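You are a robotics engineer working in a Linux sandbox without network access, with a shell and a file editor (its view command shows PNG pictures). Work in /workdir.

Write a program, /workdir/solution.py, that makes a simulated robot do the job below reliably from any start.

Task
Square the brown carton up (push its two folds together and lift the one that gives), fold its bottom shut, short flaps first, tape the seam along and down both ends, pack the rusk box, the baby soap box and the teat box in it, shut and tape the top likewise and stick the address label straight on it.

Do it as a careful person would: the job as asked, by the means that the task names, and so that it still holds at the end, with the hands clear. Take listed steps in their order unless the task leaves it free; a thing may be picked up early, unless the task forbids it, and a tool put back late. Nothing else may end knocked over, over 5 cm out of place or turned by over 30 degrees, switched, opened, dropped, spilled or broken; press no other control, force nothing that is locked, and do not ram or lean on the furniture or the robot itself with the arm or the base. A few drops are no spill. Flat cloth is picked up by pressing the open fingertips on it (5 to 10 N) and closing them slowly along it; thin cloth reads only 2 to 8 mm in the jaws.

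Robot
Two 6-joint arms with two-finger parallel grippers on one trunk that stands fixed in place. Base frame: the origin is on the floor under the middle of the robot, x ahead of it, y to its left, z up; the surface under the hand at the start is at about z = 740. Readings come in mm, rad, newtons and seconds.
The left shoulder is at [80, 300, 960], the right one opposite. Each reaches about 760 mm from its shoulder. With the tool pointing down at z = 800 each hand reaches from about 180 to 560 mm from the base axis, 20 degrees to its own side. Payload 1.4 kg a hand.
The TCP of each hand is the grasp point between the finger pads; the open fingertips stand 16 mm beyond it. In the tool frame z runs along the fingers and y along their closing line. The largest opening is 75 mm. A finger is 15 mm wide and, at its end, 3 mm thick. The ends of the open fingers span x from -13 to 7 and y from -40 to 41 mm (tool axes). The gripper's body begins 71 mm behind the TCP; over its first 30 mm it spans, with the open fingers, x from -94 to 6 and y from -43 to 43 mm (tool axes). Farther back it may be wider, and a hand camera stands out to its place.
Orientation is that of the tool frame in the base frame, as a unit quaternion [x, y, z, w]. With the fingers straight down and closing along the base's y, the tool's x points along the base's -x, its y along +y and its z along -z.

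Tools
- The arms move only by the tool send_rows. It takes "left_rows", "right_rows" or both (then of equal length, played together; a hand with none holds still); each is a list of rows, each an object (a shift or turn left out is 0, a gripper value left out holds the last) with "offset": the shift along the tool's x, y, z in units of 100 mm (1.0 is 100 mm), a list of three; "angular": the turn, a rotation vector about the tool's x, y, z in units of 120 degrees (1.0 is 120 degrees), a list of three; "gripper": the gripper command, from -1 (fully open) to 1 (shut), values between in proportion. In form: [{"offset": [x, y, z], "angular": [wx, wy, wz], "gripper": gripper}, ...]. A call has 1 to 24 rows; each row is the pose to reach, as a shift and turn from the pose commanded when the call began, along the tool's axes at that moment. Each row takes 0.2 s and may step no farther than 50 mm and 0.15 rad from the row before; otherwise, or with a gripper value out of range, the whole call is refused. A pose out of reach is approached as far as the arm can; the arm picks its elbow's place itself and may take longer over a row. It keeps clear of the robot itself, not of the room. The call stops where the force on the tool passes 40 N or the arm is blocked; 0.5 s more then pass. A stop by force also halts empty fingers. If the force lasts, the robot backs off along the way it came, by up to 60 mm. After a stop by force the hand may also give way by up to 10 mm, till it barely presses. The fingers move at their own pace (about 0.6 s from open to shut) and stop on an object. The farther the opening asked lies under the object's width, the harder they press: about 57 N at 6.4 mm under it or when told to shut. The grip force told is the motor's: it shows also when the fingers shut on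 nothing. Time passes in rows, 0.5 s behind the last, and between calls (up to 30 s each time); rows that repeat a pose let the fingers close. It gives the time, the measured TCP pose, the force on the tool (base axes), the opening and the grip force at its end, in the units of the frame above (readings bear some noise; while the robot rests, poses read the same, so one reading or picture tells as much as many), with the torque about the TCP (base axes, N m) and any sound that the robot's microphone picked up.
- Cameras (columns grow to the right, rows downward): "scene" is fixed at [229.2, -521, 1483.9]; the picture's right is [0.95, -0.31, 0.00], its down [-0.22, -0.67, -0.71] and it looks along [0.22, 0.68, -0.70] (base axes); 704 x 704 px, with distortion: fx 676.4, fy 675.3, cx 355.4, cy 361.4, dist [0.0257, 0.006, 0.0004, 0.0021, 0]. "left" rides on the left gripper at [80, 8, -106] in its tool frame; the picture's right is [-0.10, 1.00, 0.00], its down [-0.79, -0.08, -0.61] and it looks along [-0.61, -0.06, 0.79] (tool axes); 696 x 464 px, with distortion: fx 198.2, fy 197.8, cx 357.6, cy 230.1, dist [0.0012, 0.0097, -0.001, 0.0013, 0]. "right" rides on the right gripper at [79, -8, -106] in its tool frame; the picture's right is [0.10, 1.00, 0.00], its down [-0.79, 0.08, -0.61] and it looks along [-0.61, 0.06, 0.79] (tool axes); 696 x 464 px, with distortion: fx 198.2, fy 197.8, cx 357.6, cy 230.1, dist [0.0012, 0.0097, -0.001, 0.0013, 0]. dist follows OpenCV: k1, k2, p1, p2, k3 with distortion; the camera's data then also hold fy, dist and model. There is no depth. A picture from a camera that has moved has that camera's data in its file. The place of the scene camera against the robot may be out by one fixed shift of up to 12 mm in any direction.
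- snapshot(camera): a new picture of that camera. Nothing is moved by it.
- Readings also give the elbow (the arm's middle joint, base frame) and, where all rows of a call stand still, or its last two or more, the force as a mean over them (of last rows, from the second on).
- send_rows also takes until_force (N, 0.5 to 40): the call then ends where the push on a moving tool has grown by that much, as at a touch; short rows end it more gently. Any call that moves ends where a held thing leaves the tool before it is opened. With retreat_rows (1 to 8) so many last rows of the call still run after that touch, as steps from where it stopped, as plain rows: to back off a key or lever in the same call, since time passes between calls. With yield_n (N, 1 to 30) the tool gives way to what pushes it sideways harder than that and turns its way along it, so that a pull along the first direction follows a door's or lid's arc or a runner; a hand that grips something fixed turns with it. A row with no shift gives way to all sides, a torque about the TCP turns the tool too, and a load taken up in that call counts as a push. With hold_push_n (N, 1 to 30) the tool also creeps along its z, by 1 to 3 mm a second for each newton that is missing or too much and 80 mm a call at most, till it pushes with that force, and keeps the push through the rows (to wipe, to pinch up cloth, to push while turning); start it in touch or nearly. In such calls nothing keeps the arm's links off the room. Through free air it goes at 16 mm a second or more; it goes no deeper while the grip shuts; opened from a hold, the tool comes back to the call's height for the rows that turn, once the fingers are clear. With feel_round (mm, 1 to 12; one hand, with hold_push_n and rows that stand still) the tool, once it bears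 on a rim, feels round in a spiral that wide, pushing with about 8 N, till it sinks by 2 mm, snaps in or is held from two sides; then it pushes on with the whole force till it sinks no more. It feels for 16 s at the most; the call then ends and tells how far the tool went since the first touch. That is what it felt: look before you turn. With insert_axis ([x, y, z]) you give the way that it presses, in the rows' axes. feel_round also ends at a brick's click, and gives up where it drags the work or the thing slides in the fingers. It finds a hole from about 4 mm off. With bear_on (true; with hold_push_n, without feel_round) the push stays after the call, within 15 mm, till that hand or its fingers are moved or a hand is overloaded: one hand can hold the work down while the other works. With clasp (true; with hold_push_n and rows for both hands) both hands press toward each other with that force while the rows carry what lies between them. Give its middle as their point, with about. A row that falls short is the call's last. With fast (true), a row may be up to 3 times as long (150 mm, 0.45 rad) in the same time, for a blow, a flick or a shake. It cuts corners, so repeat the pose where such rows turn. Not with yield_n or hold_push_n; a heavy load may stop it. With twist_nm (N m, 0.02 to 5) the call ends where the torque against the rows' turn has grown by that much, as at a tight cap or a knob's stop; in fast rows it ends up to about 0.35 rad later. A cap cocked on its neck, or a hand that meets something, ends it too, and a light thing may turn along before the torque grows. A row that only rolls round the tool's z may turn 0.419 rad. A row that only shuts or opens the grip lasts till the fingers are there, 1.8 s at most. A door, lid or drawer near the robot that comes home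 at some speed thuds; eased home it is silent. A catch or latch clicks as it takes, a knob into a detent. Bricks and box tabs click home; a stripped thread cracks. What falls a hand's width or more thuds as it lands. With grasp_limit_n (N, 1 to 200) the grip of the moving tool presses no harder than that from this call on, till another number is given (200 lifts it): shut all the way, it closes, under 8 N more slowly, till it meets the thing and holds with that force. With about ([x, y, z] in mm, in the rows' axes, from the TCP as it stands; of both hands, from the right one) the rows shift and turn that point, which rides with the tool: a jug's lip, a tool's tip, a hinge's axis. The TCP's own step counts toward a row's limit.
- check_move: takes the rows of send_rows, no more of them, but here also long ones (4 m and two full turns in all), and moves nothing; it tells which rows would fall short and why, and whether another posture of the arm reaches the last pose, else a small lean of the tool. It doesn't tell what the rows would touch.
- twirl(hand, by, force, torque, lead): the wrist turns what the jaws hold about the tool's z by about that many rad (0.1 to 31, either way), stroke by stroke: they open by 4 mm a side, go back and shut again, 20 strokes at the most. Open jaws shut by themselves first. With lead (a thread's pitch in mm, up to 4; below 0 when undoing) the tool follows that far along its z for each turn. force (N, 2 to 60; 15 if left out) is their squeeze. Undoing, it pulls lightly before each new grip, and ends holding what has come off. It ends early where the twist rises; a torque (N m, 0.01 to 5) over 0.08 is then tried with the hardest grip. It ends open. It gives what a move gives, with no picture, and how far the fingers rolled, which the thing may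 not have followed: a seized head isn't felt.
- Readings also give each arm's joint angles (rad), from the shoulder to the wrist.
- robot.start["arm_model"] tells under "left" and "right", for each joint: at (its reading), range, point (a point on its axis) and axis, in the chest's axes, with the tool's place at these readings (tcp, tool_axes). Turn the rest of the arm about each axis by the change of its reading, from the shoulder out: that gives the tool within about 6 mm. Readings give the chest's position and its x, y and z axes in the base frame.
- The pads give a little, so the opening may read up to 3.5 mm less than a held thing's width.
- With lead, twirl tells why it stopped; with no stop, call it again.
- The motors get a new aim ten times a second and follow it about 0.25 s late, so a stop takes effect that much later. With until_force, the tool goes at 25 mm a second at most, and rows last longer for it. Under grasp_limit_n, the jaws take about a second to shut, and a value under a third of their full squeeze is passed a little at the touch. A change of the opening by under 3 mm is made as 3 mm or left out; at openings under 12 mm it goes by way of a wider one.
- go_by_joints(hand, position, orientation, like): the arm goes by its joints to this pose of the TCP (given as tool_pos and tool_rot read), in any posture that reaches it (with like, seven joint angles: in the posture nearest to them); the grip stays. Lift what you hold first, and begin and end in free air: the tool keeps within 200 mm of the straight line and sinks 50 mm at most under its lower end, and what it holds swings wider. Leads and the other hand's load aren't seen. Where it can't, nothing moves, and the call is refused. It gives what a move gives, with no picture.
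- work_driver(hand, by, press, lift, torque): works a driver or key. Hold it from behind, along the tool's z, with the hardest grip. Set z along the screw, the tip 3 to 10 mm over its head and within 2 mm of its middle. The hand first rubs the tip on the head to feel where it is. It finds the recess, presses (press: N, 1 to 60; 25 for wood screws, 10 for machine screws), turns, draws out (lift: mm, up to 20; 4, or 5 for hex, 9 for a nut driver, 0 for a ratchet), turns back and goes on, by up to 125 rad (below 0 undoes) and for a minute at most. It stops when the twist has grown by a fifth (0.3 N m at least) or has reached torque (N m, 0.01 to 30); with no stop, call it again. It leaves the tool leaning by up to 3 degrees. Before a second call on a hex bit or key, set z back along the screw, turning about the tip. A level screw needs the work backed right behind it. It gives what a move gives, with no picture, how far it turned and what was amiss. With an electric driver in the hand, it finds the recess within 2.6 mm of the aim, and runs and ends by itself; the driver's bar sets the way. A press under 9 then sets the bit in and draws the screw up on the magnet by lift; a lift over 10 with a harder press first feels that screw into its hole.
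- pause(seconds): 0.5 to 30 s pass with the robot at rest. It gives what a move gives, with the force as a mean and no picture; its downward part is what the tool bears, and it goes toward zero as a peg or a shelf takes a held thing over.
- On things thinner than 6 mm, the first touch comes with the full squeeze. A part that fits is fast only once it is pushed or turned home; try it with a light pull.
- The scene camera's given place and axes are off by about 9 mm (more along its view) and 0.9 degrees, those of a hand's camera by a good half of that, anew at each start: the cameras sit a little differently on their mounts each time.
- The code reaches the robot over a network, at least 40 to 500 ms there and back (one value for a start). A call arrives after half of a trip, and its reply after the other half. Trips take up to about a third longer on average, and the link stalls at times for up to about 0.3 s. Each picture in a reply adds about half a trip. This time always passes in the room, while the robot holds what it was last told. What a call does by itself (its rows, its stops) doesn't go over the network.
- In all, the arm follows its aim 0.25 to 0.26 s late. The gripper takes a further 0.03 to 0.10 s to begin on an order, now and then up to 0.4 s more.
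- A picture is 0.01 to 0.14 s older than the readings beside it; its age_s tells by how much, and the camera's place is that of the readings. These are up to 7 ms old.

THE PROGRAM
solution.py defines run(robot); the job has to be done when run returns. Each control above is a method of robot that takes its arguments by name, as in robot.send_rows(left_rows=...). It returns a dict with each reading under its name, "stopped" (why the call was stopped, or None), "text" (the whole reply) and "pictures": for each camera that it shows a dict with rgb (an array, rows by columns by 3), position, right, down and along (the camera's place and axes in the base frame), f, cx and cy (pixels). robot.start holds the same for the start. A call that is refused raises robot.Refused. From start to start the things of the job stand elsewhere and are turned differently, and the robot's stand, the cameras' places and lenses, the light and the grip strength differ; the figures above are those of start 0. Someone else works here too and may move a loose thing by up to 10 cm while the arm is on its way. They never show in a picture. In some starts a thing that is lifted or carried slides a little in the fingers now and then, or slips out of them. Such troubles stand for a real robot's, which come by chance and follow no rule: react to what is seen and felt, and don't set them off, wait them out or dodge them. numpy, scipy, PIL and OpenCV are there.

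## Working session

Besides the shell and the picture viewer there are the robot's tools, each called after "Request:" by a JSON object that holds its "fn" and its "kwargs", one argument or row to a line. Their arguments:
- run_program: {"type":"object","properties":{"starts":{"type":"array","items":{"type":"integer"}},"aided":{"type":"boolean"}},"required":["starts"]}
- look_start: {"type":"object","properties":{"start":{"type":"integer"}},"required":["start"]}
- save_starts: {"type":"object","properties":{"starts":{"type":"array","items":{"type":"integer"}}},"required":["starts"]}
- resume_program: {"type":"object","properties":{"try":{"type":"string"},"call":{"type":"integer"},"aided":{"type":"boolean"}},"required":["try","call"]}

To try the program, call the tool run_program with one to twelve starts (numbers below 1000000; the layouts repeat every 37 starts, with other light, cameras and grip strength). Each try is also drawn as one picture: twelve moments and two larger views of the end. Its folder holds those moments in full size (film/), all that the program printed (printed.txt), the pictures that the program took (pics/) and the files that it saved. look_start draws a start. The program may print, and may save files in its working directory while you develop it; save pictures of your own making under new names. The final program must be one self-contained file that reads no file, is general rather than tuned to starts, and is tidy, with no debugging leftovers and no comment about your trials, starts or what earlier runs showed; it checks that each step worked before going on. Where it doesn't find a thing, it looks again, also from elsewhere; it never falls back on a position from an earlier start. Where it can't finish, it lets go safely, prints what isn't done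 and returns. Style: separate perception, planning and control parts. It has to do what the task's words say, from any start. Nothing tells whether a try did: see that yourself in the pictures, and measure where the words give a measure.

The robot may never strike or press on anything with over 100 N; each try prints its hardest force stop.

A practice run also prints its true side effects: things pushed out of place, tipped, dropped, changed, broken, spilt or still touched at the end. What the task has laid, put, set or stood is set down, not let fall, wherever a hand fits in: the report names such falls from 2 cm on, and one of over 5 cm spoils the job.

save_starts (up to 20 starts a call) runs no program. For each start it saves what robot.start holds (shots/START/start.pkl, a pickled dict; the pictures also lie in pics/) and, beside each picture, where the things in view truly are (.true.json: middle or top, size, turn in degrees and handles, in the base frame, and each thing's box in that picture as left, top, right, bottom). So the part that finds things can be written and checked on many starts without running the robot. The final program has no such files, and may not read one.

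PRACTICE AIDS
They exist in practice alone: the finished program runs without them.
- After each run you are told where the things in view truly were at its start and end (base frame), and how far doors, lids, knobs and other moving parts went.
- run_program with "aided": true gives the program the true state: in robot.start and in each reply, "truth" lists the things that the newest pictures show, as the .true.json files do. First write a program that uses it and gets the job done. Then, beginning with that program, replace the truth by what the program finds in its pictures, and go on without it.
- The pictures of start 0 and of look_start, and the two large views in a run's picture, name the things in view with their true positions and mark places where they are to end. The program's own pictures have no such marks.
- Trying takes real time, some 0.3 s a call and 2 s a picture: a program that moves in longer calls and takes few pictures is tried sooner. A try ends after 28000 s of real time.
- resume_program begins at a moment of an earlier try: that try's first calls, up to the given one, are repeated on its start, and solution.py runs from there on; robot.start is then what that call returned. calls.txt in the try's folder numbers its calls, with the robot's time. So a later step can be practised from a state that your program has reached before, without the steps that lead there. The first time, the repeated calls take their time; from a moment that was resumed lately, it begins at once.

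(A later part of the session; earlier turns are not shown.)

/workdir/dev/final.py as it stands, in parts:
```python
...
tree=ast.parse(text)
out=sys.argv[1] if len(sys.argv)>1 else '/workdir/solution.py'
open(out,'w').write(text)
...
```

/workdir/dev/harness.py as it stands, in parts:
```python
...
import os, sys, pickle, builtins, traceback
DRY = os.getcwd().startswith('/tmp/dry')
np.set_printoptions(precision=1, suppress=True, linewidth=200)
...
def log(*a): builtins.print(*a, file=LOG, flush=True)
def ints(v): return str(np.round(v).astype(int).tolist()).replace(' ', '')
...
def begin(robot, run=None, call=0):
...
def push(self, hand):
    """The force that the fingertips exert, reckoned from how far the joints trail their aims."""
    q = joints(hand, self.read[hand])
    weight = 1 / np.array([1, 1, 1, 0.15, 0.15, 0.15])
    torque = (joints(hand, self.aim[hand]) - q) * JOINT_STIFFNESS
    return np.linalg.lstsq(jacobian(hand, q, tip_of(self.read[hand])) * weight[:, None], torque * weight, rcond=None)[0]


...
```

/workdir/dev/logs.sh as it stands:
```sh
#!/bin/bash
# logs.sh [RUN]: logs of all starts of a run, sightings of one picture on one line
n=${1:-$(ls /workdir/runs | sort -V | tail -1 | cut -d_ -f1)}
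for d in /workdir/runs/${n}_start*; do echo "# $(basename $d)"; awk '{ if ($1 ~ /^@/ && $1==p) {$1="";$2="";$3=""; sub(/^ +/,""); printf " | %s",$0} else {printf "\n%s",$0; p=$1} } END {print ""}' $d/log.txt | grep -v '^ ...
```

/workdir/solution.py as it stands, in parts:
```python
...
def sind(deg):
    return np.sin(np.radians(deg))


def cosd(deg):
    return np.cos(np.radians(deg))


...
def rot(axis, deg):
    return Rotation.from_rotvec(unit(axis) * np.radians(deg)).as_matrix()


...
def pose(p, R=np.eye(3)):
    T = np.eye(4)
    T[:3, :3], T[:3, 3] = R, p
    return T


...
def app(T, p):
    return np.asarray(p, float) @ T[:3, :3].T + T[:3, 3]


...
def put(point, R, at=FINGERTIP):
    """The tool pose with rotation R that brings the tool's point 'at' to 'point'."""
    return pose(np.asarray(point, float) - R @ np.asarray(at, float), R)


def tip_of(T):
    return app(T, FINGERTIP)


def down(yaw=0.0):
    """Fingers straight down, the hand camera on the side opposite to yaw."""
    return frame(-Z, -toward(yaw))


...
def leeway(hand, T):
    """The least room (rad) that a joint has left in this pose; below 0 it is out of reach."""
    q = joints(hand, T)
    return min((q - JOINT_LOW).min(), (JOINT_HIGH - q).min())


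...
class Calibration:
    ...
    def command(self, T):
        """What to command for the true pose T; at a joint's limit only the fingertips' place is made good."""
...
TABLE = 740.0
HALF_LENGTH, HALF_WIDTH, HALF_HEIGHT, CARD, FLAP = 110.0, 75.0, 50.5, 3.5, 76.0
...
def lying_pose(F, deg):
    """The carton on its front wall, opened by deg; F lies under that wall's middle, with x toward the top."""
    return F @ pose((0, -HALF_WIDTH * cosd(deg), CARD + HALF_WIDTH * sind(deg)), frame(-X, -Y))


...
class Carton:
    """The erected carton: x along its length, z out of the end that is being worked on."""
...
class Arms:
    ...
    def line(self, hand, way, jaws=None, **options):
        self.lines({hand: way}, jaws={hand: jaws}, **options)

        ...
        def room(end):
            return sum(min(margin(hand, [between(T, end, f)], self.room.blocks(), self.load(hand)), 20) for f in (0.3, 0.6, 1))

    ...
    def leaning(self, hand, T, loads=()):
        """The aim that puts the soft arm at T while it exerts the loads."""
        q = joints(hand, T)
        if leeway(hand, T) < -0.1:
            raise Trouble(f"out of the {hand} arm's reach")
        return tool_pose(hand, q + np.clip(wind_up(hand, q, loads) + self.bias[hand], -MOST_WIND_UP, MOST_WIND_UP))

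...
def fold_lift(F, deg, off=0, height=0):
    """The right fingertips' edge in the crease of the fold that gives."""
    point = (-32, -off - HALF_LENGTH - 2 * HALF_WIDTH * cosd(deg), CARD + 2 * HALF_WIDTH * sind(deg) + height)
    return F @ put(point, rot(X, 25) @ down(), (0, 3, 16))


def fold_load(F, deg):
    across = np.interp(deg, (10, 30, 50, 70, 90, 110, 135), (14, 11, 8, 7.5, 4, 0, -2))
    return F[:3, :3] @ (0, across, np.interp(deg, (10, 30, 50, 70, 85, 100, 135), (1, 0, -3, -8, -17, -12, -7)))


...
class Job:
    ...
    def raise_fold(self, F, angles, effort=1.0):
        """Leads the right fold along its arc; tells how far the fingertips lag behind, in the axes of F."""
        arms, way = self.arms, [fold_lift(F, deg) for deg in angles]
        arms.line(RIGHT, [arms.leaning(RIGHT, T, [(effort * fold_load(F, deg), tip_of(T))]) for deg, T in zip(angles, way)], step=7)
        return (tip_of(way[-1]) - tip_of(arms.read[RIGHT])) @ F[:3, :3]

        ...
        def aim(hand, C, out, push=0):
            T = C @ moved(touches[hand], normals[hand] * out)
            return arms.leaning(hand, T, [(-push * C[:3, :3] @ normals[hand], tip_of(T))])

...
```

```bash
cd /workdir && cp -r src dev/src_v3 && cat > trial.py <<'EOF'
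def trial(robot):
    job = begin(robot); a = job.arms
    F = pose((479, -58, TABLE - 3))
    job.room.carton = Carton(lying_pose(F, 86), True)
    T = fold_lift(F, 86); a.aim[RIGHT] = a.command[RIGHT] = a.leaning(RIGHT, T, [(fold_load(F, 86), tip_of(T))])
    job.raise_fold(F, (93, 100))
    job.raise_fold(F, (112, 124, 138))
    job.raise_fold(F, (124, 112, 100, 90), 0.3)
EOF
for f in src/[a-h]_*.py dev/harness.py trial.py; do cat $f; echo; echo; done > solution.py
cat > /tmp/lee.py <<'EOF'
import os,runpy; os.makedirs('/tmp/dry',exist_ok=True); os.chdir('/tmp/dry')
g=runpy.run_path('/workdir/solution.py'); globals().update(g)
for x in (360,400,440,490,520):
  for y in (-110,-60,-20):
    F=pose((x,y,TABLE))
    out=[]
    for deg,lean in ((86,25),(86,12),(100,25),(100,12),(100,5),(112,0),(138,25),(138,0)):
        p=(-32,-HALF_LENGTH-2*HALF_WIDTH*cosd(deg),CARD+2*HALF_WIDTH*sind(deg))
        out.append(round(leeway(RIGHT,F@put(p,rot(X,lean)@down(),(0,3,16))),2))
    print(x,y,out)
EOF
python3 /tmp/lee.py
```

```text
360 -110 [np.float64(0.54), np.float64(0.52), np.float64(0.61), np.float64(0.55), np.float64(0.51), np.float64(0.5), np.float64(0.9), np.float64(0.61)]
360 -60 [np.float64(0.62), np.float64(0.55), np.float64(0.68), np.float64(0.57), np.float64(0.51), np.float64(0.47), np.float64(0.94), np.float64(0.55)]
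360 -20 [np.float64(0.67), np.float64(0.57), np.float64(0.72), np.float64(0.58), np.float64(0.49), np.float64(0.43), np.float64(0.95), np.float64(0.5)]
400 -110 [np.float64(0.5), np.float64(0.48), np.float64(0.56), np.float64(0.5), np.float64(0.46), np.float64(0.45), np.float64(0.83), np.float64(0.54)]
400 -60 [np.float64(0.57), np.float64(0.5), np.float64(0.62), np.float64(0.52), np.float64(0.45), np.float64(0.41), np.float64(0.85), np.float64(0.48)]
400 -20 [np.float64(0.62), np.float64(0.51), np.float64(0.66), np.float64(0.52), np.float64(0.43), np.float64(0.36), np.float64(0.86), np.float64(0.41)]
440 -110 [np.float64(0.43), np.float64(0.41), np.float64(0.49), np.float64(0.43), np.float64(0.39), np.float64(0.37), np.float64(0.73), np.float64(0.45)]
440 -60 [np.float64(0.5), np.float64(0.43), np.float64(0.54), np.float64(0.44), np.float64(0.37), np.float64(0.32), np.float64(0.76), np.float64(0.38)]
440 -20 [np.float64(0.54), np.float64(0.43), np.float64(0.57), np.float64(0.43), np.float64(0.34), np.float64(0.26), np.float64(0.75), np.float64(0.29)]
490 -110 [np.float64(0.31), np.float64(0.29), np.float64(0.36), np.float64(0.3), np.float64(0.26), np.float64(0.23), np.float64(0.59), np.float64(0.29)]
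490 -60 [np.float64(0.37), np.float64(0.3), np.float64(0.41), np.float64(0.3), np.float64(0.22), np.float64(0.15), np.float64(0.6), np.float64(0.16)]
490 -20 [np.float64(0.4), np.float64(0.29), np.float64(0.43), np.float64(0.27), np.float64(0.17), np.float64(0.03), np.float64(0.58), np.float64(-0.12)]
520 -110 [np.float64(0.2), np.float64(0.17), np.float64(0.25), np.float64(0.18), np.float64(0.13), np.float64(0.07), np.float64(0.48), np.float64(0.11)]
520 -60 [np.float64(0.26), np.float64(0.17), np.float64(0.29), np.float64(0.16), np.float64(0.06), np.float64(-0.17), np.float64(0.47), np.float64(-0.18)]
520 -20 [np.float64(0.29), np.float64(0.15), np.float64(0.3), np.float64(0.11), np.float64(-0.14), np.float64(-0.3), np.float64(0.44), np.float64(-0.35)]
```

Request:
{"fn": "resume_program", "kwargs": {
  "try": "116_start934567",
  "call": 63,
  "aided": true
}}

```text
start 934567: the program ran to its end; ended at 192 s after 3 calls; force stops 0; side effects: carton right is still touched; picture: runs/121_start934567/film.png
truly, at the start (base frame, mm): brown carton middle [486.0, -45.0, 742.0], turned -90.0 degrees; rusk box middle [374.0, 173.0, 760.0], turned -95.0 degrees; brown carton inside top [441.0, -45.0, 818.0], turned -90.0 degrees; baby soap box middle [491.0, 170.0, 756.0], turned -90.0 degrees; teat box middle [464.0, 338.0, 760.0], turned -71.0 degrees; address label middle [620.0, 190.0, 815.0], turned -90.0 degrees; brown carton front bottom flap middle [397.0, -45.0, 742.0], turned to 0.0 degrees (shut 90.0, open 0.0); brown carton left bottom flap middle [401.0, -10.0, 748.0], turned to 0.0 degrees (shut 90.0, open 0.0); brown carton back bottom flap middle [397.0, -195.0, 751.0], turned to 0.0 degrees (shut 90.0, open 0.0); brown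 carton right bottom flap middle [401.0, -230.0, 744.0], turned to -0.0 degrees (shut 90.0, open 0.0); brown carton left wall middle [486.0, -10.0, 748.0], turned to 2.0 degrees (shut 90.0, open 0.0); brown carton back wall middle [486.0, -195.0, 751.0], turned to 178.0 degrees (shut 90.0, open 0.0); brown carton right wall middle [486.0, -230.0, 744.0], turned to 2.0 degrees (shut 90.0, open 0.0); brown carton left top flap middle [571.0, -10.0, 748.0], turned to 0.0 degrees (shut 90.0, open 0.0); brown carton front top flap middle [575.0, -45.0, 742.0], turned to 0.0 degrees (shut 90.0, open 0.0); brown carton back top flap middle [575.0, -195.0, 751.0], turned to 0.0 degrees (shut 90.0, open 0.0)
truly, at the end (base frame, mm): brown carton middle [493.0, -52.0, 742.0], turned -91.0 degrees; rusk box middle [374.0, 173.0, 760.0], turned -95.0 degrees; baby soap box middle [491.0, 170.0, 756.0], turned -90.0 degrees; teat box middle [464.0, 338.0, 760.0], turned -71.0 degrees; address label middle [620.0, 190.0, 815.0], turned -90.0 degrees; brown carton right wall middle [491.0, -167.0, 819.0], turned to 87.1 degrees (shut 90.0, open 0.0); brown carton right bottom flap middle [406.0, -166.0, 818.0], turned to -0.0 degrees (shut 90.0, open 0.0); brown carton back wall middle [493.0, -59.0, 895.0], turned to 92.9 degrees (shut 90.0, open 0.0); brown carton back bottom flap middle [404.0, -58.0, 895.0], turned to 0.0 degrees (shut 90.0, open 0.0); brown carton right top flap middle [576.0, -168.0, 818.0], turned to -0.0 degrees (shut 90.0, open 0.0); brown carton back top flap middle [581.0, -60.0, 895.0], turned to 0.0 degrees (shut 90.0, open 0.0); brown carton left wall middle [494.0, 56.0, 819.0], turned to 87.1 degrees (shut 90.0, open 0.0); brown carton left bottom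 flap middle [409.0, 57.0, 819.0], turned to 0.0 degrees (shut 90.0, open 0.0); brown carton front bottom flap middle [404.0, -51.0, 742.0], turned to 0.0 degrees (shut 90.0, open 0.0); brown carton front top flap middle [581.0, -53.0, 742.0], turned to 0.1 degrees (shut 90.0, open 0.0); brown carton left top flap middle [579.0, 55.0, 819.0], turned to 0.0 degrees (shut 90.0, open 0.0)
truly, parts that move: brown carton front bottom flap turns from 90 (shut) to 0 (open) degrees: 0 at the start, 0 to 0 on the way, 0 at the end; brown carton left bottom flap turns from 90 (shut) to 0 (open) degrees: 0 at the start, 0 to 0 on the way, 0 at the end; brown carton back bottom flap turns from 90 (shut) to 0 (open) degrees: 0 at the start, 0 to 0 on the way, 0 at the end; brown carton right bottom flap turns from 90 (shut) to 0 (open) degrees: -0 at the start, -0 to -0 on the way, -0 at the end; brown carton left wall turns from 90 (shut) to 0 (open) degrees: 2 at the start, 2 to 135 on the way, 87.1 at the end; brown carton back wall turns from 90 (shut) to 0 (open) degrees: 178 at the start, 45 to 178 on the way, 92.9 at the end; brown carton right wall turns from 90 (shut) to 0 (open) degrees: 2 at the start, 2 to 135 on the way, 87.1 at the end; brown carton left top flap turns from 90 (shut) to 0 (open) degrees: 0 at the start, 0 to 0 on the way, 0 at the end
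```

```bash
cd /workdir && dev/logs.sh; cp dev/final_v3.py solution.py
```

```text
# 121_start934567
[183] 100  Re[0,6,1]F[-1,-11] w104 t0 [10,-3,5] -90.0
[187] 138  Re[4,-18,-2]F[7,-14] w135 t0 [13,-2,5] -89.0
[192] 90  Re[6,-3,-7]F[0,2] w87 t0 [14,6,5] -91.0
```

```bash
cd /workdir && cat > dev/var.sh <<'EOS'
#!/bin/bash
# var.sh 'python body'
cd /workdir; cat > trial.py <<EOF
def trial(robot):
    job = begin(robot); a = job.arms
    F = pose((479, -58, TABLE - 3))
    job.room.carton = Carton(lying_pose(F, 86), True)
    def at(deg, lean=25, effort=1):
        p = (-32, -HALF_LENGTH - 2 * HALF_WIDTH * cosd(deg), CARD + 2 * HALF_WIDTH * sind(deg))
        T = F @ put(p, rot(X, lean) @ down(), (0, 3, 16))
        return a.leaning(RIGHT, T, [(effort * fold_load(F, deg), tip_of(T))])
    def tell(tag):
        t = a.robot.now; c = t['brown carton']; w = t['right wall']['now']
        corner = np.array([c['centre'][1] - 112 - 153 * cosd(w), 742 + 153 * sind(w)])
        log(tag, 'w', w, 'y', c['centre'][1], 'edge-corner', (app(a.read[RIGHT], (0, 3, 16))[1:] - corner).round(1), 'F', ints(a.push(RIGHT)[1:]))
    def go(way, step=7):
        a.line(RIGHT, way, step=step); tell('')
    def init(deg): a.aim[RIGHT] = a.command[RIGHT] = at(deg); tell('start')
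    $1
EOF
for f in src/[a-h]_*.py dev/harness.py trial.py; do cat $f; echo; echo; done > solution.py
EOS
chmod +x dev/var.sh; dev/var.sh "init(100); go([at(112), at(124), at(138)])"
```

```text
(no output)
```

Request:
{"fn": "resume_program", "kwargs": {
  "try": "116_start934567",
  "call": 64,
  "aided": true
}}

```text
start 934567: the program ran to its end; ended at 187 s after 1 calls; force stops 0; side effects: carton right is still touched; picture: runs/122_start934567/film.png
truly, at the start (base frame, mm): brown carton middle [486.0, -45.0, 742.0], turned -90.0 degrees; rusk box middle [374.0, 173.0, 760.0], turned -95.0 degrees; brown carton inside top [441.0, -45.0, 818.0], turned -90.0 degrees; baby soap box middle [491.0, 170.0, 756.0], turned -90.0 degrees; teat box middle [464.0, 338.0, 760.0], turned -71.0 degrees; address label middle [620.0, 190.0, 815.0], turned -90.0 degrees; brown carton front bottom flap middle [397.0, -45.0, 742.0], turned to 0.0 degrees (shut 90.0, open 0.0); brown carton left bottom flap middle [401.0, -10.0, 748.0], turned to 0.0 degrees (shut 90.0, open 0.0); brown carton back bottom flap middle [397.0, -195.0, 751.0], turned to 0.0 degrees (shut 90.0, open 0.0); brown carton right bottom flap middle [401.0, -230.0, 744.0], turned to -0.0 degrees (shut 90.0, open 0.0); brown carton left wall middle [486.0, -10.0, 748.0], turned to 2.0 degrees (shut 90.0, open 0.0); brown carton back wall middle [486.0, -195.0, 751.0], turned to 178.0 degrees (shut 90.0, open 0.0); brown carton right wall middle [486.0, -230.0, 744.0], turned to 2.0 degrees (shut 90.0, open 0.0); brown carton left top flap middle [571.0, -10.0, 748.0], turned to 0.0 degrees (shut 90.0, open 0.0); brown carton front top flap middle [575.0, -45.0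, 742.0], turned to 0.0 degrees (shut 90.0, open 0.0); brown carton back top flap middle [575.0, -195.0, 751.0], turned to 0.0 degrees (shut 90.0, open 0.0)
truly, at the end (base frame, mm): brown carton middle [491.0, -61.0, 742.0], turned -89.0 degrees; rusk box middle [374.0, 173.0, 760.0], turned -95.0 degrees; brown carton inside top [447.0, -62.0, 818.0], turned -89.0 degrees; baby soap box middle [491.0, 170.0, 756.0], turned -90.0 degrees; teat box middle [464.0, 338.0, 760.0], turned -71.0 degrees; address label middle [620.0, 190.0, 815.0], turned -90.0 degrees; brown carton right wall middle [492.0, -119.0, 798.0], turned to 135.0 degrees (shut 90.0, open 0.0); brown carton right bottom flap middle [407.0, -121.0, 798.0], turned to -0.0 degrees (shut 90.0, open 0.0); brown carton front bottom flap middle [402.0, -63.0, 742.0], turned to 0.0 degrees (shut 90.0, open 0.0); brown carton back wall middle [490.0, 45.0, 851.0], turned to 45.0 degrees (shut 90.0, open 0.0); brown carton back bottom flap middle [401.0, 44.0, 851.0], turned to 0.0 degrees (shut 90.0, open 0.0); brown carton right top flap middle [577.0, -119.0, 798.0], turned to -0.0 degrees (shut 90.0, open 0.0); brown carton left wall middle [489.0, 103.0, 795.0], turned to 135.0 degrees (shut 90.0, open 0.0); brown carton back top flap middle [579.0, 46.0, 851.0], turned to 0.0 degrees (shut 90.0, open 0.0); brown carton left bottom flap middle [404.0, 102.0, 795.0], turned to 0.0 degrees (shut 90.0, open 0.0); brown carton left top flap middle [574.0, 104.0, 795.0], turned to 0.0 degrees (shut 90.0, open 0.0)
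truly, parts that move: brown carton front bottom flap turns from 90 (shut) to 0 (open) degrees: 0 at the start, 0 to 0 on the way, 0 at the end; brown carton left bottom flap turns from 90 (shut) to 0 (open) degrees: 0 at the start, 0 to 0 on the way, 0 at the end; brown carton back bottom flap turns from 90 (shut) to 0 (open) degrees: 0 at the start, 0 to 0 on the way, 0 at the end; brown carton right bottom flap turns from 90 (shut) to 0 (open) degrees: -0 at the start, -0 to -0 on the way, -0 at the end; brown carton left wall turns from 90 (shut) to 0 (open) degrees: 2 at the start, 2 to 135 on the way, 135 at the end; brown carton back wall turns from 90 (shut) to 0 (open) degrees: 178 at the start, 45 to 178 on the way, 45 at the end; brown carton right wall turns from 90 (shut) to 0 (open) degrees: 2 at the start, 2 to 135 on the way, 135 at the end; brown carton left top flap turns from 90 (shut) to 0 (open) degrees: 0 at the start, 0 to 0 on the way, 0 at the end
```

```bash
cd /workdir && dev/logs.sh; dev/var.sh "init(86); go([at(d) for d in (93, 100, 112, 124)], 10); go([at(138)])"
```

```text
# 122_start934567
start w 104.6 y -61.0 edge-corner [-0.3 -0.6] F [-2,-10]
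 w 135.0 y -61.0 edge-corner [ -9.2 -10.3] F [7,-14]
```

Request:
{"fn": "resume_program", "kwargs": {
  "try": "116_start934567",
  "call": 63,
  "aided": true
}}

```text
start 934567: the program ran to its end; ended at 186 s after 2 calls; force stops 0; side effects: carton right is still touched; picture: runs/123_start934567/film.png
truly, at the start (base frame, mm): brown carton middle [486.0, -45.0, 742.0], turned -90.0 degrees; rusk box middle [374.0, 173.0, 760.0], turned -95.0 degrees; brown carton inside top [441.0, -45.0, 818.0], turned -90.0 degrees; baby soap box middle [491.0, 170.0, 756.0], turned -90.0 degrees; teat box middle [464.0, 338.0, 760.0], turned -71.0 degrees; address label middle [620.0, 190.0, 815.0], turned -90.0 degrees; brown carton front bottom flap middle [397.0, -45.0, 742.0], turned to 0.0 degrees (shut 90.0, open 0.0); brown carton left bottom flap middle [401.0, -10.0, 748.0], turned to 0.0 degrees (shut 90.0, open 0.0); brown carton back bottom flap middle [397.0, -195.0, 751.0], turned to 0.0 degrees (shut 90.0, open 0.0); brown carton right bottom flap middle [401.0, -230.0, 744.0], turned to -0.0 degrees (shut 90.0, open 0.0); brown carton left wall middle [486.0, -10.0, 748.0], turned to 2.0 degrees (shut 90.0, open 0.0); brown carton back wall middle [486.0, -195.0, 751.0], turned to 178.0 degrees (shut 90.0, open 0.0); brown carton right wall middle [486.0, -230.0, 744.0], turned to 2.0 degrees (shut 90.0, open 0.0); brown carton left top flap middle [571.0, -10.0, 748.0], turned to 0.0 degrees (shut 90.0, open 0.0); brown carton front top flap middle [575.0, -45.0, 742.0], turned to 0.0 degrees (shut 90.0, open 0.0); brown carton back top flap middle [575.0, -195.0, 751.0], turned to 0.0 degrees (shut 90.0, open 0.0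)
truly, at the end (base frame, mm): brown carton middle [491.0, -60.0, 742.0], turned -90.0 degrees; rusk box middle [374.0, 173.0, 760.0], turned -95.0 degrees; brown carton inside top [447.0, -61.0, 818.0], turned -90.0 degrees; baby soap box middle [491.0, 170.0, 756.0], turned -90.0 degrees; teat box middle [464.0, 338.0, 760.0], turned -71.0 degrees; address label middle [620.0, 190.0, 815.0], turned -90.0 degrees; brown carton right wall middle [492.0, -118.0, 798.0], turned to 135.0 degrees (shut 90.0, open 0.0); brown carton right bottom flap middle [407.0, -119.0, 798.0], turned to -0.0 degrees (shut 90.0, open 0.0); brown carton front bottom flap middle [403.0, -61.0, 742.0], turned to 0.0 degrees (shut 90.0, open 0.0); brown carton back wall middle [490.0, 46.0, 851.0], turned to 45.0 degrees (shut 90.0, open 0.0); brown carton right top flap middle [577.0, -118.0, 798.0], turned to -0.0 degrees (shut 90.0, open 0.0); brown carton back bottom flap middle [402.0, 45.0, 851.0], turned to 0.0 degrees (shut 90.0, open 0.0); brown carton left wall middle [490.0, 104.0, 795.0], turned to 135.0 degrees (shut 90.0, open 0.0); brown carton back top flap middle [579.0, 47.0, 851.0], turned to 0.0 degrees (shut 90.0, open 0.0); brown carton left bottom flap middle [405.0, 103.0, 795.0], turned to 0.0 degrees (shut 90.0, open 0.0); brown carton left top flap middle [575.0, 105.0, 795.0], turned to 0.0 degrees (shut 90.0, open 0.0)
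truly, parts that move: brown carton front bottom flap turns from 90 (shut) to 0 (open) degrees: 0 at the start, 0 to 0 on the way, 0 at the end; brown carton left bottom flap turns from 90 (shut) to 0 (open) degrees: 0 at the start, 0 to 0 on the way, 0 at the end; brown carton back bottom flap turns from 90 (shut) to 0 (open) degrees: 0 at the start, 0 to 0 on the way, 0 at the end; brown carton right bottom flap turns from 90 (shut) to 0 (open) degrees: -0 at the start, -0 to -0 on the way, -0 at the end; brown carton left wall turns from 90 (shut) to 0 (open) degrees: 2 at the start, 2 to 135 on the way, 135 at the end; brown carton back wall turns from 90 (shut) to 0 (open) degrees: 178 at the start, 45 to 178 on the way, 45 at the end; brown carton right wall turns from 90 (shut) to 0 (open) degrees: 2 at the start, 2 to 135 on the way, 135 at the end; brown carton left top flap turns from 90 (shut) to 0 (open) degrees: 0 at the start, 0 to 0 on the way, 0 at the end
```

```bash
cd /workdir && dev/logs.sh; dev/var.sh "init(86); go([at(d, 13) for d in (88, 93, 100, 112, 124)], 10); go([at(138, 13)])"
```

```text
# 123_start934567
start w 89.8 y -61.0 edge-corner [ 3.1 -2.5] F [1,-15]
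 w 129.1 y -69.0 edge-corner [-6.5 -3.1] F [0,-4]
 w 135.0 y -60.0 edge-corner [ -9.9 -10.7] F [6,-14]
```

Request:
{"fn": "resume_program", "kwargs": {
  "try": "116_start934567",
  "call": 63,
  "aided": true
}}

```text
start 934567: the program ran to its end; ended at 186 s after 2 calls; force stops 0; side effects: carton right is still touched; picture: runs/124_start934567/film.png
truly, at the start (base frame, mm): brown carton middle [486.0, -45.0, 742.0], turned -90.0 degrees; rusk box middle [374.0, 173.0, 760.0], turned -95.0 degrees; brown carton inside top [441.0, -45.0, 818.0], turned -90.0 degrees; baby soap box middle [491.0, 170.0, 756.0], turned -90.0 degrees; teat box middle [464.0, 338.0, 760.0], turned -71.0 degrees; address label middle [620.0, 190.0, 815.0], turned -90.0 degrees; brown carton front bottom flap middle [397.0, -45.0, 742.0], turned to 0.0 degrees (shut 90.0, open 0.0); brown carton left bottom flap middle [401.0, -10.0, 748.0], turned to 0.0 degrees (shut 90.0, open 0.0); brown carton back bottom flap middle [397.0, -195.0, 751.0], turned to 0.0 degrees (shut 90.0, open 0.0); brown carton right bottom flap middle [401.0, -230.0, 744.0], turned to -0.0 degrees (shut 90.0, open 0.0); brown carton left wall middle [486.0, -10.0, 748.0], turned to 2.0 degrees (shut 90.0, open 0.0); brown carton back wall middle [486.0, -195.0, 751.0], turned to 178.0 degrees (shut 90.0, open 0.0); brown carton right wall middle [486.0, -230.0, 744.0], turned to 2.0 degrees (shut 90.0, open 0.0); brown carton left top flap middle [571.0, -10.0, 748.0], turned to 0.0 degrees (shut 90.0, open 0.0); brown carton front top flap middle [575.0, -45.0, 742.0], turned to 0.0 degrees (shut 90.0, open 0.0); brown carton back top flap middle [575.0, -195.0, 751.0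], turned to 0.0 degrees (shut 90.0, open 0.0)
truly, at the end (base frame, mm): brown carton middle [492.0, -69.0, 742.0], turned -89.0 degrees; rusk box middle [374.0, 173.0, 760.0], turned -95.0 degrees; brown carton inside top [448.0, -70.0, 818.0], turned -89.0 degrees; baby soap box middle [491.0, 170.0, 756.0], turned -90.0 degrees; teat box middle [464.0, 338.0, 760.0], turned -71.0 degrees; address label middle [620.0, 190.0, 815.0], turned -90.0 degrees; brown carton right wall middle [494.0, -128.0, 798.0], turned to 135.0 degrees (shut 90.0, open 0.0); brown carton right bottom flap middle [409.0, -129.0, 798.0], turned to -0.0 degrees (shut 90.0, open 0.0); brown carton front bottom flap middle [404.0, -71.0, 742.0], turned to 0.0 degrees (shut 90.0, open 0.0); brown carton back wall middle [490.0, 37.0, 851.0], turned to 45.0 degrees (shut 90.0, open 0.0); brown carton back bottom flap middle [402.0, 35.0, 851.0], turned to 0.0 degrees (shut 90.0, open 0.0); brown carton right top flap middle [579.0, -126.0, 798.0], turned to -0.0 degrees (shut 90.0, open 0.0); brown carton back top flap middle [579.0, 38.0, 851.0], turned to 0.0 degrees (shut 90.0, open 0.0); brown carton left wall middle [489.0, 95.0, 795.0], turned to 135.0 degrees (shut 90.0, open 0.0); brown carton left bottom flap middle [404.0, 93.0, 795.0], turned to 0.0 degrees (shut 90.0, open 0.0); brown carton left top flap middle [574.0, 97.0, 795.0], turned to 0.0 degrees (shut 90.0, open 0.0)
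truly, parts that move: brown carton front bottom flap turns from 90 (shut) to 0 (open) degrees: 0 at the start, 0 to 0 on the way, 0 at the end; brown carton left bottom flap turns from 90 (shut) to 0 (open) degrees: 0 at the start, 0 to 0 on the way, 0 at the end; brown carton back bottom flap turns from 90 (shut) to 0 (open) degrees: 0 at the start, 0 to 0 on the way, 0 at the end; brown carton right bottom flap turns from 90 (shut) to 0 (open) degrees: -0 at the start, -0 to -0 on the way, -0 at the end; brown carton left wall turns from 90 (shut) to 0 (open) degrees: 2 at the start, 2 to 135 on the way, 135 at the end; brown carton back wall turns from 90 (shut) to 0 (open) degrees: 178 at the start, 45 to 178 on the way, 45 at the end; brown carton right wall turns from 90 (shut) to 0 (open) degrees: 2 at the start, 2 to 135 on the way, 135 at the end; brown carton left top flap turns from 90 (shut) to 0 (open) degrees: 0 at the start, 0 to 0 on the way, 0 at the end
```

```bash
cd /workdir && dev/logs.sh; cp dev/final_v3.py solution.py
```

```text
# 124_start934567
start w 89.8 y -61.0 edge-corner [ 3.1 -2.5] F [1,-15]
 w 130.0 y -70.0 edge-corner [-4.4 -0.2] F [-1,-4]
 w 135.0 y -70.0 edge-corner [-5.6 -8.1] F [6,-15]
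```

```bash
cd /workdir && dev/var.sh "init(86); [go([at(d)]) for d in (93, 97, 100, 102, 104, 106, 108, 111, 114, 118, 124)]"
```

```text
(no output)
```

Request:
{"fn": "resume_program", "kwargs": {
  "try": "116_start934567",
  "call": 63,
  "aided": true
}}

```text
start 934567: the program ran to its end; ended at 196 s after 11 calls; force stops 0; side effects: carton right is still touched; picture: runs/125_start934567/film.png
truly, at the start (base frame, mm): brown carton middle [486.0, -45.0, 742.0], turned -90.0 degrees; rusk box middle [374.0, 173.0, 760.0], turned -95.0 degrees; brown carton inside top [441.0, -45.0, 818.0], turned -90.0 degrees; baby soap box middle [491.0, 170.0, 756.0], turned -90.0 degrees; teat box middle [464.0, 338.0, 760.0], turned -71.0 degrees; address label middle [620.0, 190.0, 815.0], turned -90.0 degrees; brown carton front bottom flap middle [397.0, -45.0, 742.0], turned to 0.0 degrees (shut 90.0, open 0.0); brown carton left bottom flap middle [401.0, -10.0, 748.0], turned to 0.0 degrees (shut 90.0, open 0.0); brown carton back bottom flap middle [397.0, -195.0, 751.0], turned to 0.0 degrees (shut 90.0, open 0.0); brown carton right bottom flap middle [401.0, -230.0, 744.0], turned to -0.0 degrees (shut 90.0, open 0.0); brown carton left wall middle [486.0, -10.0, 748.0], turned to 2.0 degrees (shut 90.0, open 0.0); brown carton back wall middle [486.0, -195.0, 751.0], turned to 178.0 degrees (shut 90.0, open 0.0); brown carton right wall middle [486.0, -230.0, 744.0], turned to 2.0 degrees (shut 90.0, open 0.0); brown carton left top flap middle [571.0, -10.0, 748.0], turned to 0.0 degrees (shut 90.0, open 0.0); brown carton front top flap middle [575.0, -45.0, 742.0], turned to 0.0 degrees (shut 90.0, open 0.0);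 brown carton back top flap middle [575.0, -195.0, 751.0], turned to 0.0 degrees (shut 90.0, open 0.0)
truly, at the end (base frame, mm): brown carton middle [492.0, -68.0, 742.0], turned -89.0 degrees; rusk box middle [374.0, 173.0, 760.0], turned -95.0 degrees; brown carton inside top [447.0, -69.0, 818.0], turned -89.0 degrees; baby soap box middle [491.0, 170.0, 756.0], turned -90.0 degrees; teat box middle [464.0, 338.0, 760.0], turned -71.0 degrees; address label middle [620.0, 190.0, 815.0], turned -90.0 degrees; brown carton right wall middle [493.0, -133.0, 804.0], turned to 128.0 degrees (shut 90.0, open 0.0); brown carton right bottom flap middle [408.0, -135.0, 804.0], turned to -0.0 degrees (shut 90.0, open 0.0); brown carton back wall middle [491.0, 24.0, 864.0], turned to 52.0 degrees (shut 90.0, open 0.0); brown carton back bottom flap middle [402.0, 23.0, 864.0], turned to 0.0 degrees (shut 90.0, open 0.0); brown carton front bottom flap middle [403.0, -70.0, 742.0], turned to 0.0 degrees (shut 90.0, open 0.0); brown carton right top flap middle [578.0, -132.0, 804.0], turned to -0.0 degrees (shut 90.0, open 0.0); brown carton back top flap middle [579.0, 25.0, 864.0], turned to 0.0 degrees (shut 90.0, open 0.0); brown carton left wall middle [490.0, 89.0, 802.0], turned to 128.0 degrees (shut 90.0, open 0.0); brown carton left bottom flap middle [405.0, 88.0, 802.0], turned to 0.0 degrees (shut 90.0, open 0.0); brown carton left top flap middle [575.0, 91.0, 802.0], turned to 0.0 degrees (shut 90.0, open 0.0)
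truly, parts that move: brown carton front bottom flap turns from 90 (shut) to 0 (open) degrees: 0 at the start, 0 to 0 on the way, 0 at the end; brown carton left bottom flap turns from 90 (shut) to 0 (open) degrees: 0 at the start, 0 to 0 on the way, 0 at the end; brown carton back bottom flap turns from 90 (shut) to 0 (open) degrees: 0 at the start, 0 to 0 on the way, 0 at the end; brown carton right bottom flap turns from 90 (shut) to 0 (open) degrees: -0 at the start, -0 to -0 on the way, -0 at the end; brown carton left wall turns from 90 (shut) to 0 (open) degrees: 2 at the start, 2 to 128.1 on the way, 128 at the end; brown carton back wall turns from 90 (shut) to 0 (open) degrees: 178 at the start, 51.9 to 178 on the way, 52 at the end; brown carton right wall turns from 90 (shut) to 0 (open) degrees: 2 at the start, 2 to 128.1 on the way, 128 at the end; brown carton left top flap turns from 90 (shut) to 0 (open) degrees: 0 at the start, 0 to 0 on the way, 0 at the end
```

```bash
cd /workdir && dev/logs.sh; dev/var.sh "init(86); [go([at(d, 12)]) for d in (86, 93, 97, 100, 102, 104, 106, 108, 111, 114, 118, 124)]"
```

```text
# 125_start934567
start w 89.8 y -61.0 edge-corner [ 3.1 -2.5] F [1,-15]
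 w 97.2 y -61.0 edge-corner [ 2.2 -1.6] F [-1,-12]
 w 101.7 y -61.0 edge-corner [ 0.3 -0.9] F [-2,-11]
 w 104.8 y -61.0 edge-corner [-0.2 -0.4] F [-2,-10]
 w 106.6 y -61.0 edge-corner [-0.5 -0.5] F [-2,-10]
 w 108.5 y -62.0 edge-corner [ 0.1 -0.2] F [-2,-10]
 w 110.3 y -62.0 edge-corner [ 0.  -0.2] F [-2,-9]
 w 112.2 y -62.0 edge-corner [ 0. -0.] F [-3,-9]
 w 115.1 y -62.0 edge-corner [-0.3  0.3] F [-3,-9]
 w 118.1 y -62.0 edge-corner [-0.5  0.8] F [-3,-9]
 w 121.9 y -62.0 edge-corner [-0.6  1.1] F [-3,-8]
 w 128.1 y -68.0 edge-corner [-9.3 -8.1] F [0,-2]
```

Request:
{"fn": "resume_program", "kwargs": {
  "try": "116_start934567",
  "call": 63,
  "aided": true
}}

```text
start 934567: the program ran to its end; ended at 197 s after 12 calls; force stops 0; side effects: carton right is still touched; picture: runs/126_start934567/film.png
truly, at the start (base frame, mm): brown carton middle [486.0, -45.0, 742.0], turned -90.0 degrees; rusk box middle [374.0, 173.0, 760.0], turned -95.0 degrees; brown carton inside top [441.0, -45.0, 818.0], turned -90.0 degrees; baby soap box middle [491.0, 170.0, 756.0], turned -90.0 degrees; teat box middle [464.0, 338.0, 760.0], turned -71.0 degrees; address label middle [620.0, 190.0, 815.0], turned -90.0 degrees; brown carton front bottom flap middle [397.0, -45.0, 742.0], turned to 0.0 degrees (shut 90.0, open 0.0); brown carton left bottom flap middle [401.0, -10.0, 748.0], turned to 0.0 degrees (shut 90.0, open 0.0); brown carton back bottom flap middle [397.0, -195.0, 751.0], turned to 0.0 degrees (shut 90.0, open 0.0); brown carton right bottom flap middle [401.0, -230.0, 744.0], turned to -0.0 degrees (shut 90.0, open 0.0); brown carton left wall middle [486.0, -10.0, 748.0], turned to 2.0 degrees (shut 90.0, open 0.0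); brown carton back wall middle [486.0, -195.0, 751.0], turned to 178.0 degrees (shut 90.0, open 0.0); brown carton right wall middle [486.0, -230.0, 744.0], turned to 2.0 degrees (shut 90.0, open 0.0); brown carton left top flap middle [571.0, -10.0, 748.0], turned to 0.0 degrees (shut 90.0, open 0.0); brown carton front top flap middle [575.0, -45.0, 742.0], turned to 0.0 degrees (shut 90.0, open 0.0); brown carton back top flap middle [575.0, -195.0, 751.0], turned to 0.0 degrees (shut 90.0, open 0.0)
truly, at the end (base frame, mm): brown carton middle [492.0, -69.0, 742.0], turned -89.0 degrees; rusk box middle [374.0, 173.0, 760.0], turned -95.0 degrees; brown carton inside top [448.0, -70.0, 818.0], turned -89.0 degrees; baby soap box middle [491.0, 170.0, 756.0], turned -90.0 degrees; teat box middle [464.0, 338.0, 760.0], turned -71.0 degrees; address label middle [620.0, 190.0, 815.0], turned -90.0 degrees; brown carton right wall middle [494.0, -133.0, 803.0], turned to 128.5 degrees (shut 90.0, open 0.0); brown carton right bottom flap middle [409.0, -135.0, 803.0], turned to -0.0 degrees (shut 90.0, open 0.0); brown carton back wall middle [491.0, 25.0, 863.0], turned to 51.5 degrees (shut 90.0, open 0.0); brown carton back bottom flap middle [402.0, 23.0, 863.0], turned to 0.0 degrees (shut 90.0, open 0.0); brown carton front bottom flap middle [404.0, -70.0, 742.0], turned to 0.0 degrees (shut 90.0, open 0.0); brown carton right top flap middle [579.0, -132.0, 803.0], turned to -0.0 degrees (shut 90.0, open 0.0); brown carton back top flap middle [580.0, 26.0, 863.0], turned to 0.0 degrees (shut 90.0, open 0.0); brown carton left wall middle [490.0, 89.0, 801.0], turned to 128.5 degrees (shut 90.0, open 0.0); brown carton left bottom flap middle [405.0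, 88.0, 801.0], turned to 0.0 degrees (shut 90.0, open 0.0); brown carton left top flap middle [574.0, 91.0, 801.0], turned to 0.0 degrees (shut 90.0, open 0.0)
truly, parts that move: brown carton front bottom flap turns from 90 (shut) to 0 (open) degrees: 0 at the start, 0 to 0 on the way, 0 at the end; brown carton left bottom flap turns from 90 (shut) to 0 (open) degrees: 0 at the start, 0 to 0 on the way, 0 at the end; brown carton back bottom flap turns from 90 (shut) to 0 (open) degrees: 0 at the start, 0 to 0 on the way, 0 at the end; brown carton right bottom flap turns from 90 (shut) to 0 (open) degrees: -0 at the start, -0 to -0 on the way, -0 at the end; brown carton left wall turns from 90 (shut) to 0 (open) degrees: 2 at the start, 2 to 128.7 on the way, 128.5 at the end; brown carton back wall turns from 90 (shut) to 0 (open) degrees: 178 at the start, 51.3 to 178 on the way, 51.5 at the end; brown carton right wall turns from 90 (shut) to 0 (open) degrees: 2 at the start, 2 to 128.7 on the way, 128.5 at the end; brown carton left top flap turns from 90 (shut) to 0 (open) degrees: 0 at the start, 0 to 0 on the way, 0 at the end
```

```bash
cd /workdir && dev/logs.sh; cp dev/final_v3.py solution.py
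```

```text
# 126_start934567
start w 89.8 y -61.0 edge-corner [ 3.1 -2.5] F [1,-15]
 w 93.0 y -61.0 edge-corner [ 2.1 -2.6] F [-1,-15]
 w 99.3 y -61.0 edge-corner [ 0.6 -1.9] F [-1,-12]
 w 103.1 y -61.0 edge-corner [ 0.2 -1.3] F [-2,-10]
 w 105.7 y -61.0 edge-corner [ 0.2 -1.3] F [-2,-9]
 w 107.4 y -62.0 edge-corner [ 0.8 -0.9] F [-2,-9]
 w 109.1 y -62.0 edge-corner [ 0.7 -0.9] F [-2,-9]
 w 110.8 y -62.0 edge-corner [ 0.3 -0.7] F [-2,-9]
 w 112.9 y -62.0 edge-corner [-0.2 -0.6] F [-3,-8]
 w 115.7 y -62.0 edge-corner [-0.1 -0.2] F [-3,-8]
 w 118.4 y -62.0 edge-corner [-0.1  0.1] F [-3,-8]
 w 122.6 y -62.0 edge-corner [-0.6  0.8] F [-3,-7]
 w 128.7 y -69.0 edge-corner [-6.3 -4.3] F [0,-2]
```

```bash
cd /workdir && printf 'def run(robot):\n    robot.snapshot(camera="scene")\n' > solution.py
```

```text
(no output)
```

Request:
{"fn": "resume_program", "kwargs": {
  "try": "116_start934567",
  "call": 70,
  "aided": true
}}

```text
start 934567: the program ran to its end; ended at 201 s after 1 calls; force stops 0; side effects: none; picture: runs/127_start934567/film.png
truly, at the start (base frame, mm): brown carton middle [486.0, -45.0, 742.0], turned -90.0 degrees; rusk box middle [374.0, 173.0, 760.0], turned -95.0 degrees; brown carton inside top [441.0, -45.0, 818.0], turned -90.0 degrees; baby soap box middle [491.0, 170.0, 756.0], turned -90.0 degrees; teat box middle [464.0, 338.0, 760.0], turned -71.0 degrees; address label middle [620.0, 190.0, 815.0], turned -90.0 degrees; brown carton front bottom flap middle [397.0, -45.0, 742.0], turned to 0.0 degrees (shut 90.0, open 0.0); brown carton left bottom flap middle [401.0, -10.0, 748.0], turned to 0.0 degrees (shut 90.0, open 0.0); brown carton back bottom flap middle [397.0, -195.0, 751.0], turned to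 0.0 degrees (shut 90.0, open 0.0); brown carton right bottom flap middle [401.0, -230.0, 744.0], turned to -0.0 degrees (shut 90.0, open 0.0); brown carton left wall middle [486.0, -10.0, 748.0], turned to 2.0 degrees (shut 90.0, open 0.0); brown carton back wall middle [486.0, -195.0, 751.0], turned to 178.0 degrees (shut 90.0, open 0.0); brown carton right wall middle [486.0, -230.0, 744.0], turned to 2.0 degrees (shut 90.0, open 0.0); brown carton left top flap middle [571.0, -10.0, 748.0], turned to 0.0 degrees (shut 90.0, open 0.0); brown carton front top flap middle [575.0, -45.0, 742.0], turned to 0.0 degrees (shut 90.0, open 0.0); brown carton back top flap middle [575.0, -195.0, 751.0], turned to 0.0 degrees (shut 90.0, open 0.0)
truly, at the end (base frame, mm): brown carton middle [491.0, 27.0, 742.0], turned -94.0 degrees; rusk box middle [371.0, 208.0, 760.0], turned -89.0 degrees; brown carton inside top [447.0, 30.0, 818.0], turned -94.0 degrees; baby soap box middle [493.0, 183.0, 756.0], turned -94.0 degrees; teat box middle [464.0, 338.0, 760.0], turned -71.0 degrees; address label middle [620.0, 190.0, 815.0], turned -90.0 degrees; brown carton left wall middle [496.0, 88.0, 801.0], turned to 48.8 degrees (shut 90.0, open 0.0); brown carton left bottom flap middle [411.0, 94.0, 801.0], turned to 1.5 degrees (shut 90.0, open 0.0); brown carton left top flap middle [580.0, 81.0, 801.0], turned to 1.5 degrees (shut 90.0, open 0.0); blue tape gun middle [518.0, -481.0, 769.0], turned 14.0 degrees; brown carton back wall middle [484.0, -72.0, 858.0], turned to 131.2 degrees (shut 90.0, open 0.0); brown carton back bottom flap middle [395.0, -65.0, 858.0], turned to 0.0 degrees (shut 90.0, open 0.0); brown carton back top flap middle [572.0, -79.0, 858.0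], turned to 0.0 degrees (shut 90.0, open 0.0); brown carton right bottom flap middle [394.0, -127.0, 799.0], turned to -0.0 degrees (shut 90.0, open 0.0); brown carton right wall middle [479.0, -134.0, 799.0], turned to 48.8 degrees (shut 90.0, open 0.0); label feeder middle [646.0, 190.0, 777.0], turned -90.0 degrees
truly, parts that move: brown carton front bottom flap turns from 90 (shut) to 0 (open) degrees: 0 at the start, 0 to 0 on the way, 0 at the end; brown carton left bottom flap turns from 90 (shut) to 0 (open) degrees: 0 at the start, 0 to 1.7 on the way, 1.5 at the end; brown carton back bottom flap turns from 90 (shut) to 0 (open) degrees: 0 at the start, 0 to 0 on the way, 0 at the end; brown carton right bottom flap turns from 90 (shut) to 0 (open) degrees: -0 at the start, -0 to -0 on the way, -0 at the end; brown carton left wall turns from 90 (shut) to 0 (open) degrees: 2 at the start, 2 to 104.6 on the way, 48.8 at the end; brown carton back wall turns from 90 (shut) to 0 (open) degrees: 178 at the start, 75.4 to 178 on the way, 131.2 at the end; brown carton right wall turns from 90 (shut) to 0 (open) degrees: 2 at the start, 2 to 104.6 on the way, 48.8 at the end; brown carton left top flap turns from 90 (shut) to 0 (open) degrees: 0 at the start, 0 to 5.9 on the way, 1.5 at the end
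```

```bash
cd /workdir && cp dev/final_v3.py solution.py; grep -nE "^(LYING|LOOSE|[A-Z_]+ = )" src/e_vision.py | cut -c1-200; sed -n '/    def find(/,/    def is_in_place/p' src/e_vision.py | head -90; sed -n '/    def tell_apart(/,/^$/p' src/e_vision.py
```

```text
66:CUBE = np.array([(x, y, z) for x in (-1, 1) for y in (-1, 1) for z in (-1, 1)])
67:CUBE_EDGES = np.array([(a, b) for a in CUBE for b in CUBE if (a <= b).all() and (b - a).sum() == 2])
196:GUN_BLUE = [rectangle(GUN_HANDLE, 131, 26), circle(GUN_HUB, 37)]
197:GUN_RINGS = np.concatenate([np.stack([ring, np.roll(ring, 1, 0)], 1) for ring in (circle(GUN_HUB, 37), circle(GUN_HUB, 54))])
228:TINTS = {"label": ((0, 181), (0, 0.3), 0.5),            # hue and its range, saturation from and to, least brightness
234:BROWN = ((29, 14), (0.28, 0.75), 0)
235:ORANGE = (1, 0, -1)
237:CAMERA_NOISE = np.array([1.6, 1.6, 1.6, 0.3, 0.3, 0.3])
238:GOOD_FIT = {"carton": 0.18, "gun": 0.28, "label": 0.28, "stuck label": 0.33, **dict.fromkeys(GOODS, 0.25)}
239:OUT_OF_SIGHT = (-50000, 0, TABLE)
240:MOST_TURN = {"gun": 180, **dict.fromkeys(GOODS, 90)}
241:TABLE_PARTS = (LEFT, 350, 330), (LEFT, 450, 260), (LEFT, 450, 0), (RIGHT, 400, -130), (RIGHT, 380, -430), (RIGHT, 100, -540)
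242:LEAP_COST = 0.05        # how much better a fit has to be where a thing is not expected
243:TAPE_WORTH = 0.15, 0.06, 0.06       # how much it counts for a fit that it has tape on the seam and on each end
245:ANYWHERE = (150, 150, 0, 0, 0, 60)
246:LOOSE = (9, 9, 0, 0, 0, 4)
247:LYING = (9, 9, 2, 0, 0, 4, 7, 1, 1, 0, 1)
248:OPEN = (*LOOSE, 5, 3, 3, 3, 3)
249:BENT = (*LOOSE, 4, 9, 9, 9, 9)
250:AJAR = (5, 5, 0, 0, 0, 2.5, 2, 0, 0, 8, 8)
251:SHUT = (*LOOSE, 1.5)
    def find(self, name, hand, spread=LOOSE, here=False):
        """Looks round a thing's last place, from several sides till a picture bears out where it is; tells its pose."""
        for view in self.views(hand, self.extent(name), name, 5, here):
            before = self.pose_of(name)
            self.distrust(name, spread)
            seen = self.sight([view], name, 140, MOST_TURN.get(name, 30))
            self.distrust(name, ())
            if seen and near(before, self.pose_of(name), 22, 0.2):
                return self.pose_of(name)
        raise Trouble(f"the {name} is not to be seen")

    def tell_apart(self, states):
        """Takes the carton to be in that one of these states (pose, skew) which best fits a few pictures."""
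        def quality(state):
            carton.pose, carton.skew = state
            return sum(self.match(view, "carton", 160, 40)[0] for view in views)

        carton, views = self.room.carton, list(self.views(LEFT, self.extent("carton"), "carton", 3))
        self.distrust("carton", LYING)
        log('apart', [round(100 * quality(state)) for state in states])
        carton.pose, carton.skew = max(states, key=quality)
        self.find("carton", LEFT, LYING if abs(carton.skew) > 5 else SHUT)

    def is_in_place(self, name, hand, spread=LOOSE):
    def tell_apart(self, states):
        """Takes the carton to be in that one of these states (pose, skew) which best fits a few pictures."""
        def quality(state):
            carton.pose, carton.skew = state
            return sum(self.match(view, "carton", 160, 40)[0] for view in views)
```

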